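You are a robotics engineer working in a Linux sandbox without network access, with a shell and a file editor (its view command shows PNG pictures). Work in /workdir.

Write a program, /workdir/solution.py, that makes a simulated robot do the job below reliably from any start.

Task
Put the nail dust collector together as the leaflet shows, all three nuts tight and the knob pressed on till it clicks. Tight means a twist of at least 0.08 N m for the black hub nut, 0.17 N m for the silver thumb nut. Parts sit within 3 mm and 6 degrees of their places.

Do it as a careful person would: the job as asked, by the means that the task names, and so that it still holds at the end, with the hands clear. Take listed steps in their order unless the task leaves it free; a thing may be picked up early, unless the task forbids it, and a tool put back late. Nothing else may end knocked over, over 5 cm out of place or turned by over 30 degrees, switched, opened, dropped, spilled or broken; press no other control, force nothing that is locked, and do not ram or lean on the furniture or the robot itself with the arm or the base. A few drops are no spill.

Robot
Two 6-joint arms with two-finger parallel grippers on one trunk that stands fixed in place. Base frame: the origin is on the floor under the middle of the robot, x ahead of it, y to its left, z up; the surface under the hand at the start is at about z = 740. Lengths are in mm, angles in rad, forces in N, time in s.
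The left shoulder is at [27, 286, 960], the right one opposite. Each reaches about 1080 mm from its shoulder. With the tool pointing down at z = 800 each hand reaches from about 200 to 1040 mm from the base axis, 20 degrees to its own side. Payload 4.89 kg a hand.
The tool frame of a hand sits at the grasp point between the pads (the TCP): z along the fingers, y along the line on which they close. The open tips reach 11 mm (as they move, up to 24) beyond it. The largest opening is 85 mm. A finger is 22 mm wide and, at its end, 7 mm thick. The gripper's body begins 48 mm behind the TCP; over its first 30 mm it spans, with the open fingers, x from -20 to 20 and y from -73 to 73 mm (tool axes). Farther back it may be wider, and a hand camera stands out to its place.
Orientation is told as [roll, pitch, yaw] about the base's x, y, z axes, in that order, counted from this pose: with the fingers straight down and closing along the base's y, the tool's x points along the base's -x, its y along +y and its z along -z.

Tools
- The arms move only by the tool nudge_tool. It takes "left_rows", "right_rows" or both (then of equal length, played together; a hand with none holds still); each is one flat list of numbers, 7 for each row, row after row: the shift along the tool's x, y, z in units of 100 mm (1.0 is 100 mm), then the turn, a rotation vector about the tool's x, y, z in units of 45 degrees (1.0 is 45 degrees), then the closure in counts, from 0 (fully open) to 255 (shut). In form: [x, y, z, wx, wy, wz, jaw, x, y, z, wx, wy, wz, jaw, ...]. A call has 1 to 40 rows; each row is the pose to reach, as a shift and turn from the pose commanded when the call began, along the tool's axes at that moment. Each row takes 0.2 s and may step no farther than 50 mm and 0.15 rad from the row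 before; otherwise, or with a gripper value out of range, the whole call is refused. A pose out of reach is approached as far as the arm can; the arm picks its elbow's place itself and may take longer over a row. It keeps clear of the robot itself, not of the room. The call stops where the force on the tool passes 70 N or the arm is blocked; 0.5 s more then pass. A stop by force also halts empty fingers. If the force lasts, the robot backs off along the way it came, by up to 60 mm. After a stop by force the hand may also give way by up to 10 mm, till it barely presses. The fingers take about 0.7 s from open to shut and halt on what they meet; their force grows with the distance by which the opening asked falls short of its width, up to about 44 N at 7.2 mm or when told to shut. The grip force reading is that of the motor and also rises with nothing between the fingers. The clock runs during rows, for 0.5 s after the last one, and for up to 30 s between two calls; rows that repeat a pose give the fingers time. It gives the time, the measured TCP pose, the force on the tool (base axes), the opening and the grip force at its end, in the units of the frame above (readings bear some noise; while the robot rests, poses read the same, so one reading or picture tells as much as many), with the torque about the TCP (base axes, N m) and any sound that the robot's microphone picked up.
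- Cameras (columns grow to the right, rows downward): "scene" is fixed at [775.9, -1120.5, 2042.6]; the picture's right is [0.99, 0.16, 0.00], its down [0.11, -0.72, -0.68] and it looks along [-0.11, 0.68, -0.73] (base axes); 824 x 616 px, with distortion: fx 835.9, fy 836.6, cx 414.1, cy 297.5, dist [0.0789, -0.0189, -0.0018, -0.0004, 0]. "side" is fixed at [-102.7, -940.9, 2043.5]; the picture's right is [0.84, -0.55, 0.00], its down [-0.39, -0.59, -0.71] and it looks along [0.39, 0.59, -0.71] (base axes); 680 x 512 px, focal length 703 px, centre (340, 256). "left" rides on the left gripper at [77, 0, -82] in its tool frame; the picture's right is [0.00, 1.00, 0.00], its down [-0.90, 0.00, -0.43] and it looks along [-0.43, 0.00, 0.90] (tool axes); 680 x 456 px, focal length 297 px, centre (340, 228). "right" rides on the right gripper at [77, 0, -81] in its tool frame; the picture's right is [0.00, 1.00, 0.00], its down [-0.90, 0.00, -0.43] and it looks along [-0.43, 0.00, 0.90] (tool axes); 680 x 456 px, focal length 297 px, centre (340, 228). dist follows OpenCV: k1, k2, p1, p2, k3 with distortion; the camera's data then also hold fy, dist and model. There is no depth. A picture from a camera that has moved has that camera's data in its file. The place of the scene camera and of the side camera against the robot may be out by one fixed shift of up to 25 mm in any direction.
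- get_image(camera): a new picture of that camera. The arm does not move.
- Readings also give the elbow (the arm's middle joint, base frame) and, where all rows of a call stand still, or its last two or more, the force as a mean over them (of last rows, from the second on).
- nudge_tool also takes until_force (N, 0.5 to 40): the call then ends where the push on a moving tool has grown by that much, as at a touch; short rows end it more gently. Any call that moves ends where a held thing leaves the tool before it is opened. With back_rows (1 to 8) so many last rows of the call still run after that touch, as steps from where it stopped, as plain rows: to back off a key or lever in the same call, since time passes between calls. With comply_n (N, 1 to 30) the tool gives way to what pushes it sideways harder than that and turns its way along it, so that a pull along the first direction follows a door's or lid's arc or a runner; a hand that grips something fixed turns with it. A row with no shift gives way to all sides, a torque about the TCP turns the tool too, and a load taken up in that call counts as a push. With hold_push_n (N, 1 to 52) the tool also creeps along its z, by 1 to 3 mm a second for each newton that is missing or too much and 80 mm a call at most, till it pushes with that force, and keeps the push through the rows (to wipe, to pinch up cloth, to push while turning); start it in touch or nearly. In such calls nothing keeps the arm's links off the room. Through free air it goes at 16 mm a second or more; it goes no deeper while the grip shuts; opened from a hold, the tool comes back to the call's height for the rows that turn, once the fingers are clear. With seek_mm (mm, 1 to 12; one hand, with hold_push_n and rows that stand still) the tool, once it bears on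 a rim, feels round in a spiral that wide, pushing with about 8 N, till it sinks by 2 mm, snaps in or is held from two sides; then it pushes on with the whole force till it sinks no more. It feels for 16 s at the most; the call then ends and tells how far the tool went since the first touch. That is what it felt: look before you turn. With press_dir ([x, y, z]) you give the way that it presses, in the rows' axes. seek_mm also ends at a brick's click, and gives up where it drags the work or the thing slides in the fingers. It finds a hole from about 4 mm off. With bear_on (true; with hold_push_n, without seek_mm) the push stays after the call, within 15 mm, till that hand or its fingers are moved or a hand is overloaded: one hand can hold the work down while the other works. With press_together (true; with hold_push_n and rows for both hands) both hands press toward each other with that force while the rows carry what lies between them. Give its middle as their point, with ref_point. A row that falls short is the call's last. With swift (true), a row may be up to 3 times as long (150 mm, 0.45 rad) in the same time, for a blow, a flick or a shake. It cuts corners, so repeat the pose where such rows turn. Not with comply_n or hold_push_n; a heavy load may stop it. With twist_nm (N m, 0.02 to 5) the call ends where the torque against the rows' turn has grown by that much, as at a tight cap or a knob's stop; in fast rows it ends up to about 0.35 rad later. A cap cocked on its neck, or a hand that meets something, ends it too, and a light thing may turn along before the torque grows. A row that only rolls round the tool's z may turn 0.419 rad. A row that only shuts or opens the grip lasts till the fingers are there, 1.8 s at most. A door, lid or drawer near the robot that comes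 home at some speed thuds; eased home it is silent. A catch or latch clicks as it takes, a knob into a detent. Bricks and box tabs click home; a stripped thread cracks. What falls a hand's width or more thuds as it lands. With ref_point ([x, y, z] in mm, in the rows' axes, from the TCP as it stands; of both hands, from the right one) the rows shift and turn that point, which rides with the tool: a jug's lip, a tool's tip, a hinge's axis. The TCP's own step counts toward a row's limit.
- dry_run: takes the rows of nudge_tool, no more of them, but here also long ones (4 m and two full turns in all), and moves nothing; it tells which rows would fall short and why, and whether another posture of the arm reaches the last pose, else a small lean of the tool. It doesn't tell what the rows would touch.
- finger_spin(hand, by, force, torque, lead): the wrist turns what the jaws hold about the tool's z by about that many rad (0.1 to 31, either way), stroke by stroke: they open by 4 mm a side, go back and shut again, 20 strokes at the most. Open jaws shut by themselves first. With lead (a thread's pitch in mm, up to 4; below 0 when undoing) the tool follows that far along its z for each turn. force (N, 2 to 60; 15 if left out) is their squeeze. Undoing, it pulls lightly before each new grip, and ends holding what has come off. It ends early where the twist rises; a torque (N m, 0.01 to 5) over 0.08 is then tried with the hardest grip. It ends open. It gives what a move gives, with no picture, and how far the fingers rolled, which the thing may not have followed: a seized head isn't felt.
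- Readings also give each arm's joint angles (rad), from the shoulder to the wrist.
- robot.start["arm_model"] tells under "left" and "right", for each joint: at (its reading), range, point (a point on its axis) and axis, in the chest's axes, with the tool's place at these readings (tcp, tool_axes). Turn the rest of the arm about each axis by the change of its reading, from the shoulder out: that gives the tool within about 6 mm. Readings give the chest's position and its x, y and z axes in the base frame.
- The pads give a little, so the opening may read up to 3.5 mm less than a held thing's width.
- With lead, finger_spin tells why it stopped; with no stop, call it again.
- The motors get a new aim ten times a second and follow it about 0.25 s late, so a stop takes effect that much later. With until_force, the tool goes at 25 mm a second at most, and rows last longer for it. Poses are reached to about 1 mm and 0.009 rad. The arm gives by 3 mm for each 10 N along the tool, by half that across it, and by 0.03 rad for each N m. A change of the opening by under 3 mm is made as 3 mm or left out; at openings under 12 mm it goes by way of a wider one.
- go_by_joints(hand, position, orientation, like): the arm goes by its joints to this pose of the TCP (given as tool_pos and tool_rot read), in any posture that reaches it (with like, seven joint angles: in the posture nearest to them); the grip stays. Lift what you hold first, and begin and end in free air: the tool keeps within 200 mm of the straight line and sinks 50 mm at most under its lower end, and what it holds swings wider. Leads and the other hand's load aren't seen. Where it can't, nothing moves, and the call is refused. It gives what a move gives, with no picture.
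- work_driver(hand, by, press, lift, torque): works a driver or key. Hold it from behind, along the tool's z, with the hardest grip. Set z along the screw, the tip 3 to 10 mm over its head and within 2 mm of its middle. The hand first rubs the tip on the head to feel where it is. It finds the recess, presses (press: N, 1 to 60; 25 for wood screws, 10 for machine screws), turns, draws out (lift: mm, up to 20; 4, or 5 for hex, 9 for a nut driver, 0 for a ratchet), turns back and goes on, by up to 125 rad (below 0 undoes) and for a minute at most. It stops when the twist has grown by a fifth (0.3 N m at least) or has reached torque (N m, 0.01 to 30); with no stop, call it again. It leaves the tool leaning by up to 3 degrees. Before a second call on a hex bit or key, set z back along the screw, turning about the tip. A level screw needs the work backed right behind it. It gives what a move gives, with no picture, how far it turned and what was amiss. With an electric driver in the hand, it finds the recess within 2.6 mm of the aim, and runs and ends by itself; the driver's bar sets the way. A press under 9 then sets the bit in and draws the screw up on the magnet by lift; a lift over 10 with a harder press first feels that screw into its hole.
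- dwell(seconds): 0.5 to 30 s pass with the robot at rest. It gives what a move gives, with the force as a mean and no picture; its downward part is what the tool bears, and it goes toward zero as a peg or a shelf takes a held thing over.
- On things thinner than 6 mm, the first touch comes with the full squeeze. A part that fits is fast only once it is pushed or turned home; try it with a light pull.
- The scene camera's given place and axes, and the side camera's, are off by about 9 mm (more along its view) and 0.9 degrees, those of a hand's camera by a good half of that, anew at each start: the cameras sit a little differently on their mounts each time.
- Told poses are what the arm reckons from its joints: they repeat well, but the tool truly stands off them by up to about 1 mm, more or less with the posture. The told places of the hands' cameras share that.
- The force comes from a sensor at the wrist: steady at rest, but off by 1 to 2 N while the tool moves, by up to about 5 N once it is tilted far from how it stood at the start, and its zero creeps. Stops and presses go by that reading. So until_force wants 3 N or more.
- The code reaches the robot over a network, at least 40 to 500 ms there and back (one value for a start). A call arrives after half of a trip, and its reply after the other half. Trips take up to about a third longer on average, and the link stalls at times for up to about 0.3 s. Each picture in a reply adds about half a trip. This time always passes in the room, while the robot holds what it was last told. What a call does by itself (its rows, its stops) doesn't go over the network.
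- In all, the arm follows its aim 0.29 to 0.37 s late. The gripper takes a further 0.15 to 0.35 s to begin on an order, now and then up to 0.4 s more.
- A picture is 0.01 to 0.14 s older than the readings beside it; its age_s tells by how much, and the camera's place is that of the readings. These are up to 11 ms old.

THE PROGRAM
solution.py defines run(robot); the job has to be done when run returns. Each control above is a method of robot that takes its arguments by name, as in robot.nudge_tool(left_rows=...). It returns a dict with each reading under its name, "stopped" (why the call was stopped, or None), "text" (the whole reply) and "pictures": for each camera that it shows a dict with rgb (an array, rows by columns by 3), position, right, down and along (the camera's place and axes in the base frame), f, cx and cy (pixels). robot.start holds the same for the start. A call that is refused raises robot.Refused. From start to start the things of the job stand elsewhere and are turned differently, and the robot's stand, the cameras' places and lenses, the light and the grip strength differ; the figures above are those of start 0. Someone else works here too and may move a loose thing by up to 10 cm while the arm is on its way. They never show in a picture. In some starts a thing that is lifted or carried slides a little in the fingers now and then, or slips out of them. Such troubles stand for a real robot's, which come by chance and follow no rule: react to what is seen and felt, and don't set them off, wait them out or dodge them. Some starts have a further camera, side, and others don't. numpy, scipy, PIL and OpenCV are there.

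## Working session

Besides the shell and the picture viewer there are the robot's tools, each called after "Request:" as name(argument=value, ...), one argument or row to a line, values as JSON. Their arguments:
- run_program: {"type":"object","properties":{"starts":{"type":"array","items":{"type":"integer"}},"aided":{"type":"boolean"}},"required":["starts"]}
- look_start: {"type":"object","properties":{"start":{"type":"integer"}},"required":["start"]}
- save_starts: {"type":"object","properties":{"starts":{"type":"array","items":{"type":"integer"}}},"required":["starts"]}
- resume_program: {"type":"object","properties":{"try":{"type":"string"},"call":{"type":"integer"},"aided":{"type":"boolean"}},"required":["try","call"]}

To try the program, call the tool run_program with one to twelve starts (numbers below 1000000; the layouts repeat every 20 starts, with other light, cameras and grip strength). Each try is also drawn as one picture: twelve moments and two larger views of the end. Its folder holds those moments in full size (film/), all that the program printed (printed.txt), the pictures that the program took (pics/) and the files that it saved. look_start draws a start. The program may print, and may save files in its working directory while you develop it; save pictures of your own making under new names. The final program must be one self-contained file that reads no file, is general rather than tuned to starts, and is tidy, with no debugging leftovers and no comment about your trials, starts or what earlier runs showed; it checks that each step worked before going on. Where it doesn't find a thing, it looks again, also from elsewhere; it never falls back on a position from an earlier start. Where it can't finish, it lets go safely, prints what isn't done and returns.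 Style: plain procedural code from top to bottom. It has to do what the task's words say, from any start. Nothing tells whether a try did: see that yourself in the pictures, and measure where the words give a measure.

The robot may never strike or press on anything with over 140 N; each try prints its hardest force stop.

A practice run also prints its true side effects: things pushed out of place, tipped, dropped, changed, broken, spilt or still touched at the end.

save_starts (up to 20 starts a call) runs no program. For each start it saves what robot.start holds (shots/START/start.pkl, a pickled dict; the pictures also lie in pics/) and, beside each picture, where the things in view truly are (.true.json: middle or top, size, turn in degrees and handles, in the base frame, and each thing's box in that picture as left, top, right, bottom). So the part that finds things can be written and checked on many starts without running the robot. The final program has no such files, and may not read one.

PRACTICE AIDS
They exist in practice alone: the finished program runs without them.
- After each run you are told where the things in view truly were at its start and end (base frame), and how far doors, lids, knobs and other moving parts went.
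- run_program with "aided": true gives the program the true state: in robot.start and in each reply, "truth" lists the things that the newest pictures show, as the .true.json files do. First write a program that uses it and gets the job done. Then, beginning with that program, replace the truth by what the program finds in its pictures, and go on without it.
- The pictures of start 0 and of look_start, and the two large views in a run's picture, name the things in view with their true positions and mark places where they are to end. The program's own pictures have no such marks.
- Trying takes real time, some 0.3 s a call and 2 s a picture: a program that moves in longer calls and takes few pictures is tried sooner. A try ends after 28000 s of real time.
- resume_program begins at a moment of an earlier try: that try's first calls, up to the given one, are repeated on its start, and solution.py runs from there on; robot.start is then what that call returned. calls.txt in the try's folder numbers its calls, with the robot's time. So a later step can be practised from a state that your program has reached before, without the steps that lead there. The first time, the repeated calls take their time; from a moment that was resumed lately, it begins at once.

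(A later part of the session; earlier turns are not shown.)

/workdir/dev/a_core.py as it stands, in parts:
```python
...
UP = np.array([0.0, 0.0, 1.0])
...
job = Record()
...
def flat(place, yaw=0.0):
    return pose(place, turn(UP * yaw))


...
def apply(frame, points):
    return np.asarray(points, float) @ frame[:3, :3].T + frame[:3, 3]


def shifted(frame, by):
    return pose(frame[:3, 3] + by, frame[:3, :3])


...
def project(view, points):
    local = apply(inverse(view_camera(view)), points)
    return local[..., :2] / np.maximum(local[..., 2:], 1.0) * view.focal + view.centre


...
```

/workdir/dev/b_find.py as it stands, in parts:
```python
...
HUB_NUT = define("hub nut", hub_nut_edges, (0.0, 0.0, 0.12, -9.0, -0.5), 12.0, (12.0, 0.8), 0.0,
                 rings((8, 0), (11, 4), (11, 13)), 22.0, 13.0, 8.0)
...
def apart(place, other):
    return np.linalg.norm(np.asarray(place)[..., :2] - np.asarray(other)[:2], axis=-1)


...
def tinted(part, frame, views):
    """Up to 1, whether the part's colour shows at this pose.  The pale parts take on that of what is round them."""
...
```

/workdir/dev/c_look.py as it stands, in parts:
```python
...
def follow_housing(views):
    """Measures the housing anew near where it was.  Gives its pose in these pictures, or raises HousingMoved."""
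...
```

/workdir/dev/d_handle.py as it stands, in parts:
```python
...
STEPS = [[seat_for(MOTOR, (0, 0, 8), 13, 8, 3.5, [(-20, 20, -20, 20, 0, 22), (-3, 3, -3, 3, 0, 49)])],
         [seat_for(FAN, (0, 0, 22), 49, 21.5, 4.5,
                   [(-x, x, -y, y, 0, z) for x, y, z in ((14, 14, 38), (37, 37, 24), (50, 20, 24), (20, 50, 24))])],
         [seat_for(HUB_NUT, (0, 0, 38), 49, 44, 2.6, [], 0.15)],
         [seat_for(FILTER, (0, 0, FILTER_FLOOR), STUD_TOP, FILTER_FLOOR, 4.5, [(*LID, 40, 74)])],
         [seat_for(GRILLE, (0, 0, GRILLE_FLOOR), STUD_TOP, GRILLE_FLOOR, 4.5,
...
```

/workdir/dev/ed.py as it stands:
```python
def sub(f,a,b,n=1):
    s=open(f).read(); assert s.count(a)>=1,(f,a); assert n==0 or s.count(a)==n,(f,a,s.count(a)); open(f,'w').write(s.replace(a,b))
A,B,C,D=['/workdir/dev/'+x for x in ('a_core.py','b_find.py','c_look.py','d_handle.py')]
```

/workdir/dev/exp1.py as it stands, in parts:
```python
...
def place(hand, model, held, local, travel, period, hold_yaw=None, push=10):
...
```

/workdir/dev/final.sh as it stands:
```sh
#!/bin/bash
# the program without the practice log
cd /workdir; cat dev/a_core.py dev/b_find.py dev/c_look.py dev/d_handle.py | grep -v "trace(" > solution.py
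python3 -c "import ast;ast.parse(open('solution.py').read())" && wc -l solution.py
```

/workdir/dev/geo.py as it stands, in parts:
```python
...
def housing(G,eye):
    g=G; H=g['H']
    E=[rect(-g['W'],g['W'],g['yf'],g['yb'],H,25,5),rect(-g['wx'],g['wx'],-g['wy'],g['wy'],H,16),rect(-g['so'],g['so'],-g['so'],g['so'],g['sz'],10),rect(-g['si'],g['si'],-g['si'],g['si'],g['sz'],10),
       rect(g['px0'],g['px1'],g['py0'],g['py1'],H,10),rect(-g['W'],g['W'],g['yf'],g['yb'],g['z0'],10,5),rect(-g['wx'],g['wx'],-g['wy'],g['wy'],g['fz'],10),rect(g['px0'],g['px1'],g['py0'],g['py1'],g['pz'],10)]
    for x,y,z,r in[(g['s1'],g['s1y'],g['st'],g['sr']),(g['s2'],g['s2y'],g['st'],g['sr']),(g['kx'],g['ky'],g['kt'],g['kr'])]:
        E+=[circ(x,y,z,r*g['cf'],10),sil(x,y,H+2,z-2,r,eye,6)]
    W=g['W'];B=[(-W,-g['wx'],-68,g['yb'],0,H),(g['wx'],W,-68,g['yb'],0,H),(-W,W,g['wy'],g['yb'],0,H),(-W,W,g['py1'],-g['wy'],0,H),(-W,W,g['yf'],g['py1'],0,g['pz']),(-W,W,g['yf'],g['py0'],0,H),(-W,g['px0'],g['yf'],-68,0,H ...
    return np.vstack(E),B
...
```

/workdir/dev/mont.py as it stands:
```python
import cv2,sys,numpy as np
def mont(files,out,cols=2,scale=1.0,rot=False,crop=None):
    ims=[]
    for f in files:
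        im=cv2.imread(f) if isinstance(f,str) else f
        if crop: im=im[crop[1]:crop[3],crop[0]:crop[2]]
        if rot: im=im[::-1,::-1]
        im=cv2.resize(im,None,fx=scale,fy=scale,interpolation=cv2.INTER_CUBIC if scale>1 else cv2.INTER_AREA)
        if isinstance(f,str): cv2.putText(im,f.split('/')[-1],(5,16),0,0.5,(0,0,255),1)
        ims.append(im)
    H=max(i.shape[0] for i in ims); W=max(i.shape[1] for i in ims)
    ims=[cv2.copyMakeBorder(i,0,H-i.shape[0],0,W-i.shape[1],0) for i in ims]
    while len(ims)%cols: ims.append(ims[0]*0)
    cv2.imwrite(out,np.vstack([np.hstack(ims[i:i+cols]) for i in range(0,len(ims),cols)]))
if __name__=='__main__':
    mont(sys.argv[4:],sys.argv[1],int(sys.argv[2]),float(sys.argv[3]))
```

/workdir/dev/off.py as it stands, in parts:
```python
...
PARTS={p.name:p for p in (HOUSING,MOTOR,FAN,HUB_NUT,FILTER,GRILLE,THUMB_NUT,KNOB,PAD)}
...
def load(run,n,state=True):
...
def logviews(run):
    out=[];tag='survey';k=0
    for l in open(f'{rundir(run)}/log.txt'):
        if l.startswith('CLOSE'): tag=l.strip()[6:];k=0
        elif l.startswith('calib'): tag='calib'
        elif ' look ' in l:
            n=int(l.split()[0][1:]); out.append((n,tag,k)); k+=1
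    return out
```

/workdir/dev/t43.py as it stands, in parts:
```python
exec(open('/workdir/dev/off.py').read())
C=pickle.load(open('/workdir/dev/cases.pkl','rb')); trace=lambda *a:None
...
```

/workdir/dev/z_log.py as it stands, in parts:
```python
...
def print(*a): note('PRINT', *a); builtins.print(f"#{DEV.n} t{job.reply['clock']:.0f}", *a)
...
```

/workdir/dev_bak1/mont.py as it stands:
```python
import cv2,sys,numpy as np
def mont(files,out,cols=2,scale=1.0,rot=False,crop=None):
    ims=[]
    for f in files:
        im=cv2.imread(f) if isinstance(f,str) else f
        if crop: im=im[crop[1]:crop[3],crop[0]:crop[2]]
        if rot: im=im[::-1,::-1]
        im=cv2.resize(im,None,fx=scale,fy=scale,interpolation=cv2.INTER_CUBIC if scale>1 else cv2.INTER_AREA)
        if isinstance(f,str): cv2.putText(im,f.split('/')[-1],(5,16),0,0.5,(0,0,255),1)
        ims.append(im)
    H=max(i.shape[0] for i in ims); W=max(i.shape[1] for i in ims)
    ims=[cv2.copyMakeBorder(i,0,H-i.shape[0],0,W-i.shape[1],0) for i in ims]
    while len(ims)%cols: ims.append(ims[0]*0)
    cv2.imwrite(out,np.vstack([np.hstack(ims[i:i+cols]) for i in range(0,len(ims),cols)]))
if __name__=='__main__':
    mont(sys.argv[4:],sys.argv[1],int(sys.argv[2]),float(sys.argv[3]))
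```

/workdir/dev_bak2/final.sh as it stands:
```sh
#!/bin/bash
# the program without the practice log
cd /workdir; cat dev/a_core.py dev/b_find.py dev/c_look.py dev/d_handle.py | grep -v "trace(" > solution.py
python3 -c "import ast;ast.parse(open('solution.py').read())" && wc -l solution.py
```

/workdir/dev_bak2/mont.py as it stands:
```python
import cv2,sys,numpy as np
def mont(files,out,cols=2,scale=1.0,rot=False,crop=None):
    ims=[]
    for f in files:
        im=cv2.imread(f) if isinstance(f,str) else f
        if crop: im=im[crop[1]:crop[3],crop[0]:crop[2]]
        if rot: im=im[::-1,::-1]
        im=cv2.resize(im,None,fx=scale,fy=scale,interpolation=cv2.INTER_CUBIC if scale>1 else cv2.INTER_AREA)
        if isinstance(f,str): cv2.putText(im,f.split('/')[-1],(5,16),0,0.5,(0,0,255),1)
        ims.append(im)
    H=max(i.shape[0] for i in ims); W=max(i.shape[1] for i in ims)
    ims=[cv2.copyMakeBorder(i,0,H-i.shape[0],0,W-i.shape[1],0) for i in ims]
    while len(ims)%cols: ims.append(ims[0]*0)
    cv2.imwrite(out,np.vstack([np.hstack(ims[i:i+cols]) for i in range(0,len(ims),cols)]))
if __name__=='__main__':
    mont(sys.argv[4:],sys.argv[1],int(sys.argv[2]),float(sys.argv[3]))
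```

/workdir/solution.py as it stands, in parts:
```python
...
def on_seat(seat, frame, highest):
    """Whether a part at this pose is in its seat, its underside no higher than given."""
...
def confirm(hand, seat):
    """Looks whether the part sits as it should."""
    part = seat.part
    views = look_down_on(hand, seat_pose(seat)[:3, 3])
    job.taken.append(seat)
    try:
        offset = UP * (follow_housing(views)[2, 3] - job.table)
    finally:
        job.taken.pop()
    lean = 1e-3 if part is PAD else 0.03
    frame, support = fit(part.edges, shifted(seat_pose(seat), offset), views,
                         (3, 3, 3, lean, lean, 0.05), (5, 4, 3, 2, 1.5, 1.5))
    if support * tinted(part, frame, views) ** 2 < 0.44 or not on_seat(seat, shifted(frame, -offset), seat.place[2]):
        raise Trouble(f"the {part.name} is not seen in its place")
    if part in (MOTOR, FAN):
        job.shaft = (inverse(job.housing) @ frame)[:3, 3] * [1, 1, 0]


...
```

```bash
cd /workdir && cat > dev/t48.py <<'E'
exec(open('/workdir/dev/off.py').read())
import collections
def trace(*a): pass
res=collections.defaultdict(list); tiles=[]
for d in sorted(glob.glob('/workdir/runs/028_*')+glob.glob('/workdir/runs/013_*')+glob.glob('/workdir/runs/020_*')+glob.glob('/workdir/runs/012_*')):
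    looks=[];step=None
    for l in open(d+'/log.txt'):
        if l.startswith('STEP'): step=' '.join(l.split()[1:-1])
        elif ' look ' in l: looks.append(int(l.split()[0][1:]))
        elif l.startswith('confirm') and step in PARTS:
            try: vs=[load(d,n) for n in looks[-2:]]
            except Exception as e: continue
            m=re.match(r'confirm \[(.*?)\] yaw (\S+) tilt \S+ (\S+)',l); p=[float(x) for x in m[1].split()]
            part=PARTS[step]
            seat=min((x for st in STEPS for x in st if x.part is part),key=lambda x:apart(x.place,np.array(p)))
            if abs(p[2]-seat.place[2])>3 or apart(seat.place,np.array(p))>3: continue
            job.taken.append(seat)
            try: off=UP*(follow_housing(vs)[2,3]-job.table)
            except Trouble: continue
            job.taken.pop()
            fr=shifted(job.housing@flat(p,np.radians(float(m[2]))),off)
            t=tinted(part,fr,vs); s=float(m[3])
            res[step].append((round(s*t*t,2),round(t,2),s,os.path.basename(d)))
            if part is HUB_NUT and '028' in d:
                px=project(vs[0],apply(fr,[0,0,7])).astype(int); im=cv2.resize(vs[0].raw[px[1]-45:px[1]+45,px[0]-45:px[0]+45,::-1],None,fx=3,fy=3)
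                cv2.putText(im,f'{d[-3:]} t={t:.2f}',(4,20),0,0.7,(0,0,255),2); tiles.append(im)
for k,v in res.items(): print(k,len(v),sorted(v)[:6])
cv2.imwrite('/tmp/hub.png',np.vstack([np.hstack(tiles[i:i+6]) for i in range(0,12,6)]))
E
timeout 560 python3 dev/t48.py
```

```text
motor 31 [(0.82, 1.0, 0.82, '028_start243'), (0.84, 1.0, 0.84, '028_start237'), (0.85, 1.0, 0.85, '028_start233'), (0.86, 1.0, 0.86, '012_start106'), (0.86, 1.0, 0.86, '012_start107'), (0.86, 1.0, 0.86, '012_start111')]
fan 29 [(0.53, 1.0, 0.53, '028_start260'), (0.58, 1.0, 0.58, '020_start6003'), (0.59, 1.0, 0.59, '012_start105'), (0.61, 1.0, 0.61, '028_start269'), (0.66, 1.0, 0.66, '028_start265'), (0.68, 1.0, 0.68, '012_start107')]
hub nut 24 [(0.41, 0.72, 0.79, '028_start234'), (0.41, 0.72, 0.79, '028_start236'), (0.49, 0.79, 0.78, '012_start109'), (0.56, 0.84, 0.79, '012_start116'), (0.58, 0.88, 0.75, '012_start105'), (0.65, 1.0, 0.65, '012_start102')]
filter 30 [(0.54, 1.0, 0.54, '012_start105'), (0.6, 1.0, 0.6, '012_start119'), (0.6, 1.0, 0.6, '028_start239'), (0.62, 1.0, 0.62, '020_start7014'), (0.64, 1.0, 0.64, '012_start112'), (0.64, 1.0, 0.64, '013_start2029')]
grille 30 [(0.69, 1.0, 0.69, '028_start242'), (0.73, 1.0, 0.73, '013_start2035'), (0.73, 1.0, 0.73, '020_start7009'), (0.74, 1.0, 0.74, '012_start105'), (0.75, 1.0, 0.75, '028_start265'), (0.76, 1.0, 0.76, '020_start7001')]
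thumb nut 48 [(0.65, 1.0, 0.65, '028_start232'), (0.65, 1.0, 0.65, '028_start232'), (0.68, 1.0, 0.68, '028_start242'), (0.69, 1.0, 0.69, '028_start243'), (0.71, 1.0, 0.71, '028_start267'), (0.72, 1.0, 0.72, '028_start236')]
knob 28 [(0.84, 1.0, 0.84, '012_start107'), (0.9, 1.0, 0.9, '013_start3030'), (0.9, 1.0, 0.9, '028_start232'), (0.92, 1.0, 0.92, '012_start102'), (0.94, 1.0, 0.94, '012_start108'), (0.94, 1.0, 0.94, '012_start116')]
pad 30 [(0.59, 1.0, 0.59, '012_start116'), (0.6, 1.0, 0.6, '012_start104'), (0.6, 1.0, 0.6, '013_start4013'), (0.61, 1.0, 0.61, '013_start4014'), (0.64, 1.0, 0.64, '012_start106'), (0.68, 1.0, 0.68, '012_start109')]
```

View /tmp/hub.png

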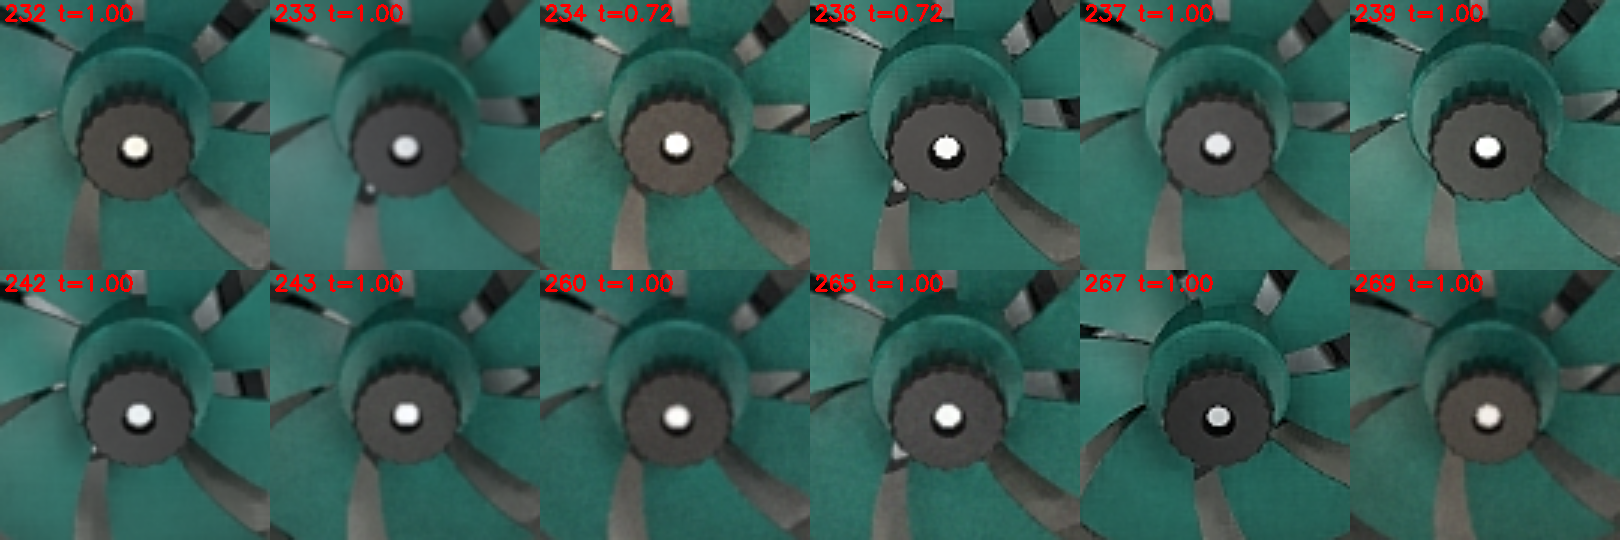

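```bash
cd /workdir && sed -n '/^def tint(/,/^def /p' solution.py; sed -n 884,935p solution.py; sed -n '/^def inspect\|^def close_look\|^def measure/,/^def /p' solution.py | head -60; sed -n 118,215p dev/c_look.py
```

```text
def tint(part, view):
    """For each pixel, how well it matches the part.  A pad that lies over shows its black plate."""
    colour = likeness(view, part.colour)
    return np.maximum(colour, beside_housing(view, likeness(view, PLATE))) if part is PAD else colour


def peaks(score, places, spacing, count, least):
    """How deep the deepest of these points lies in a box of the housing's frame; below 0, how far all stay clear."""
    local, boxes = apply(inverse(job.housing), points)[:, None], np.array(boxes)
    return np.minimum(local - boxes[:, 0::2], boxes[:, 1::2] - local).min(2).max()


def resting(part, frame):
    """From 0 to 1, how well the part can rest at this pose: neither sunk into something nor afloat."""
    points = apply(frame, part.hull)
    lowest = points[:, 2].min() - job.table
    # Things can sink between the fan's blades, so only the higher bodies count as solid.
    sunk = max(depth_in(points, solids(30)), -lowest)
    afloat = min(-depth_in(points, solids()), lowest - BOARD_TOP)
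    return max(0.75, 1 - 0.03 * max(0, afloat - 3)) / (1 + (max(0, sunk - 2) / 5) ** 2)


def tinted(part, frame, views):
    """Up to 1, whether the part's colour shows at this pose.  The pale parts take on that of what is round them."""
    middle, shown = middle_of(part, frame), [0.0]
    points = middle + 0.6 * (apply(frame, part.hull) - middle)
    for view in views:
        pixels = project(view, points)
        seen = in_sight(view, pixels) & clear_of_housing(points, view_camera(view)[:3, 3])
        shown += [*sample(tint(part, view), pixels[None])[0, seen]]
    return 1.0 if part in PALE else min(1.0, 0.4 + (1.2 if part.size < 30 else 5) * np.mean(shown))


def ranked(matches):
    """Pairs of a pose and its merit, the best first."""
    return sorted(matches, key=lambda match: -match[1])


def best_fit(part, starts, views, spans=(4, 3, 2, 1.5, 1.5)):
    """Fits the part from each of these poses.  Gives the likeliest pose and its merit."""
    fits = [fit(part.edges, start, views, FREE, spans) for start in starts]
    return ranked((frame, support * resting(part, frame) * tinted(part, frame, views)) for frame, support in fits)[0]


def match_any(part, guess, views):
    """The pose near a guess, at any lean, that suits pictures from several sides best, and its merit."""
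    step = 1.7 if part.size < 30 else 2.5
    shifts = np.vstack([patch(12, step) + UP * step * k for k in range(-4, 5)])
    tries = [slide(part.edges, [centred(part, middle_of(part, guess), axes)], views, shifts, step, thin=2)
             for axes in attitudes(part, guess, False)]
    starts = [guess] + [frame for frame, _ in ranked(tries)[:25]]
    return best_fit(part, starts, views, (4, 3, 3, 2, 2, 1.5, 1.5))


def match_fallen(part, views, places, last, step):
    """Lets the part down at each place in each attitude.  Gives the likeliest pose and its merit."""
    ticks, middle = np.arange(-300, 301, GRID), places.mean(0)
    relief = terrain(middle + np.dstack(np.meshgrid(ticks, ticks))).astype(np.float32)
    if part.size < 100:
def side_views(hand, part, frame):
    """Two slanting pictures of a part, from the sides where the housing hides least of it."""
    middle = middle_of(part, frame)
    points = middle + box_corners(-9, 9, -9, 9, -4, 4)
    height = max(CLEAR + 18, middle[2] - job.table + 60)
    tools = [vantage(hand, middle, height, yaw, -0.3) for yaw in (-1.2, -2.1, -0.4, 1.2, 2.1, 0.4)]
    seen = [clear_of_housing(points, apply(tool, CAMERA_PLACE)).sum() for tool in tools]
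    pair = max(((i, k) for i in range(3) for k in range(3, 6)), key=lambda pair: seen[pair[0]] + seen[pair[1]])
    pair = sorted(pair, key=lambda i: abs(yaw_of(tools[i]) - yaw_of(arms[hand].aim)))
    return [look_from(hand, tools[i]) for i in pair]


def examine(hand, part, seats, last, fallen):
    """Looks closely for the part round this pose.  Gives its pose and the pictures, or None."""
    call_on(hand)
    place = last[:3, 3]
    views = [look_from(hand, vantage(hand, np.array([*place[:2], job.table + 20]), 160, 0, -0.1))]
    found = sightings(part, views[0], (apart(AREA, place) < 140) & (terrain(AREA) == 0))
    for f, m in found: trace("sighting", f, m)
    guess, merit = max(found, key=lambda item: item[1] - 0.001 * apart(item[0][:3, 3], place), default=(last, 0))
    if fallen:
        views += look_down_on(hand, place, 200 if part.size > 100 else CLEAR + 12)
        guess, merit = best_fit(part, [guess, last, *(seat_pose(seat, seat.rest) for seat in seats)], views)
        trace("first fit", guess, merit)
        if merit < 0.72 or credit(part, guess, views) < 0.7:
            guess, merit = hunt(part, views, last, guess[:3, 3])
    if merit < (0.35 if fallen else 0.15) or not reaches(hand, guess[:3, 3]):
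        return None
    if not fallen or part.size > 100 or apart(guess[:3, 3], place) > 10:
        top = apply(guess, part.hull)[:, 2].max() - job.table
        views = views[:1] + look_down_on(hand, guess[:3, 3], max(CLEAR + 12, top + 20))
    frame, merit = match_any(part, guess, views)
    trace("three views", frame, merit)
    floor = min((job.table, job.table + BOARD_TOP), key=lambda z: abs(frame[2, 3] - z))
    if merit < 0.68 or tilt_of(frame) > slack(part) or abs(frame[2, 3] - floor) > 2:
        views += side_views(hand, part, frame if merit > 0.45 else guess)
        frame, merit = match_any(part, frame if merit > 0.45 else guess, views)
        trace("five views", frame, merit)
        if merit < 0.6 and part.size < 100:
            again = match_fallen(part, views, middle_of(part, frame)[:2] + patch(16, GRID)[:, :2], frame, GRID)
            trace("again", *again)
            frame, merit = ranked([(frame, merit), again])[0]
    if merit * credit(part, frame, views) < 0.45:
        return None
    if tilt_of(frame) < slack(part):
        upright = flat(frame[:3, 3], yaw_of(frame))
        frame, _ = fit(part.edges, upright, views[1:3], (3, 3, 1, 1e-3, 1e-3, 0.05), (2, 1.5, 1.5))
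        trace("level", frame, _)
        frame = flat([*frame[:2, 3], floor if abs(frame[2, 3] - floor) < 2.5 else frame[2, 3]], yaw_of(frame))
    return frame, views


def slack(part):
    """The lean under which a part counts as standing upright."""
    return 0.03 if part.size > 100 else 0.06 if part.period else 0.13


def hand_for(place, seats):
    """The hand for a part at this place: one that also reaches a seat of it, if there is one."""
    return min(arms, key=lambda hand: (not reaches(hand, place), not reachable(hand, seats),
                                       apart(place, arms[hand].shoulder)))


def reachable(hand, seats):
    """The seats that this hand reaches, the farthest first."""
    places = {id(seat): apply(job.housing, seat.place) for seat in seats}
    return sorted((seat for seat in seats if reaches(hand, places[id(seat)])), key=lambda seat: -places[id(seat)][0])


def leads(part):
    """Poses round which the part may be, likeliest first, each with whether it may have fallen there.

    Surveys at hand come first, then new ones.  Doubtful sightings are followed only in a second round.
    """
    if job.left_at is not None:
        yield job.left_at, True
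    viewpoints = sorted(VIEWPOINTS, key=lambda point: (abs(point[2]) > 350, (point[0] == "left") != (part.size > 100)))
    for least in (0.42 if part in PALE else 0.22, 0.18):
        for viewpoint in [None] + viewpoints:
            wanted, views = terrain(AREA) == 0, [survey(*viewpoint)] if viewpoint else list(job.surveys.values())
            for place in [] if viewpoint else job.emptied:
                wanted &= apart(AREA, place) > 20
            guesses = ranked(match for view in views for match in sightings(part, view, wanted))
            for guess, merit in guesses[:2]: trace("guess", guess, merit)
            yield from [(guess, False) for guess, merit in guesses[:2] if merit > least]
            if viewpoint == viewpoints[4]:
                yield flat(middle_of(HOUSING, job.housing), yaw_of(job.housing)), True


def find(part, seats):
    """Gives the hand that is to take the part, the part's pose, and close pictures of it."""
    for guess, fallen in leads(part):
        place = guess[:3, 3]
        hand = hand_for(place, seats)
        visits = sum(apart(place, other) < 20 for other in job.dead_ends)
        if visits < 2 + fallen and (fallen or reaches(hand, place - [40, 0, 0])):
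            job.dead_ends.append(place)
            found = examine(hand, part, seats, guess, fallen)
```

```bash
cd /workdir && python3 - <<'E'
exec(open('/workdir/dev/ed.py').read())
sub(D, '''    if support * tinted(part, frame, views) ** 2 < 0.44 or not on_seat(seat, shifted(frame, -offset), seat.place[2]):
''', '''    # The nuts gleam, and have just been felt tight, so their colour is not asked for.
    colour = 1.0 if seat.torque else tinted(part, frame, views)
    if support * colour ** 2 < 0.44 or not on_seat(seat, shifted(frame, -offset), seat.place[2]):
''')
E
bash dev/final.sh; cp solution.py dev/cand_029.py; diff dev/cand_022.py solution.py; awk 'length>120' solution.py | wc -l; grep -n "trace\|open(\|pickle\|truth" solution.py; python3 -m pyflakes solution.py 2>/dev/null; ls runs | grep -E "start(244|246|248|250|251|255|258|261|274|276|283|297)$"; ls shots | tr '\n' ' '
```

```text
1865 solution.py
1603a1604,1613
> def stay_down(hand):
>     """A part may slip in just as the touch stops the hand, which then springs back.  Takes the hand down again."""
>     arm, deepest = arms[hand], tool_pose(hand)[2, 3]
>     move(hand, arm.aim)
>     sprung = tool_pose(hand)[2, 3] - deepest
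>     if sprung > 1:
>         arm.aim = shifted(arm.aim, UP * sprung)
>         move(hand, shifted(arm.aim, UP * -sprung), step=2)
> 
> 
1621a1632
>                 stay_down(hand)
1726c1737,1739
<     if support * tinted(part, frame, views) ** 2 < 0.44 or not on_seat(seat, shifted(frame, -offset), seat.place[2]):
---
>     # The nuts gleam, and have just been felt tight, so their colour is not asked for.
>     colour = 1.0 if seat.torque else tinted(part, frame, views)
>     if support * colour ** 2 < 0.44 or not on_seat(seat, shifted(frame, -offset), seat.place[2]):
0
398:def in_the_open(points, eye, boxes):
408:    return edges[in_the_open(edges[:, :3], eye, boxes)] if boxes else edges
458:    return in_the_open(apply(to_housing, points), apply(to_housing, eye), boxes)
0 1 10 11 12 13 14 15 16 17 18 19 2 20 21 22 23 24 25 26 27 28 29 3 30 31 32 33 34 35 36 37 38 39 4 5 6 7 8 9 
```

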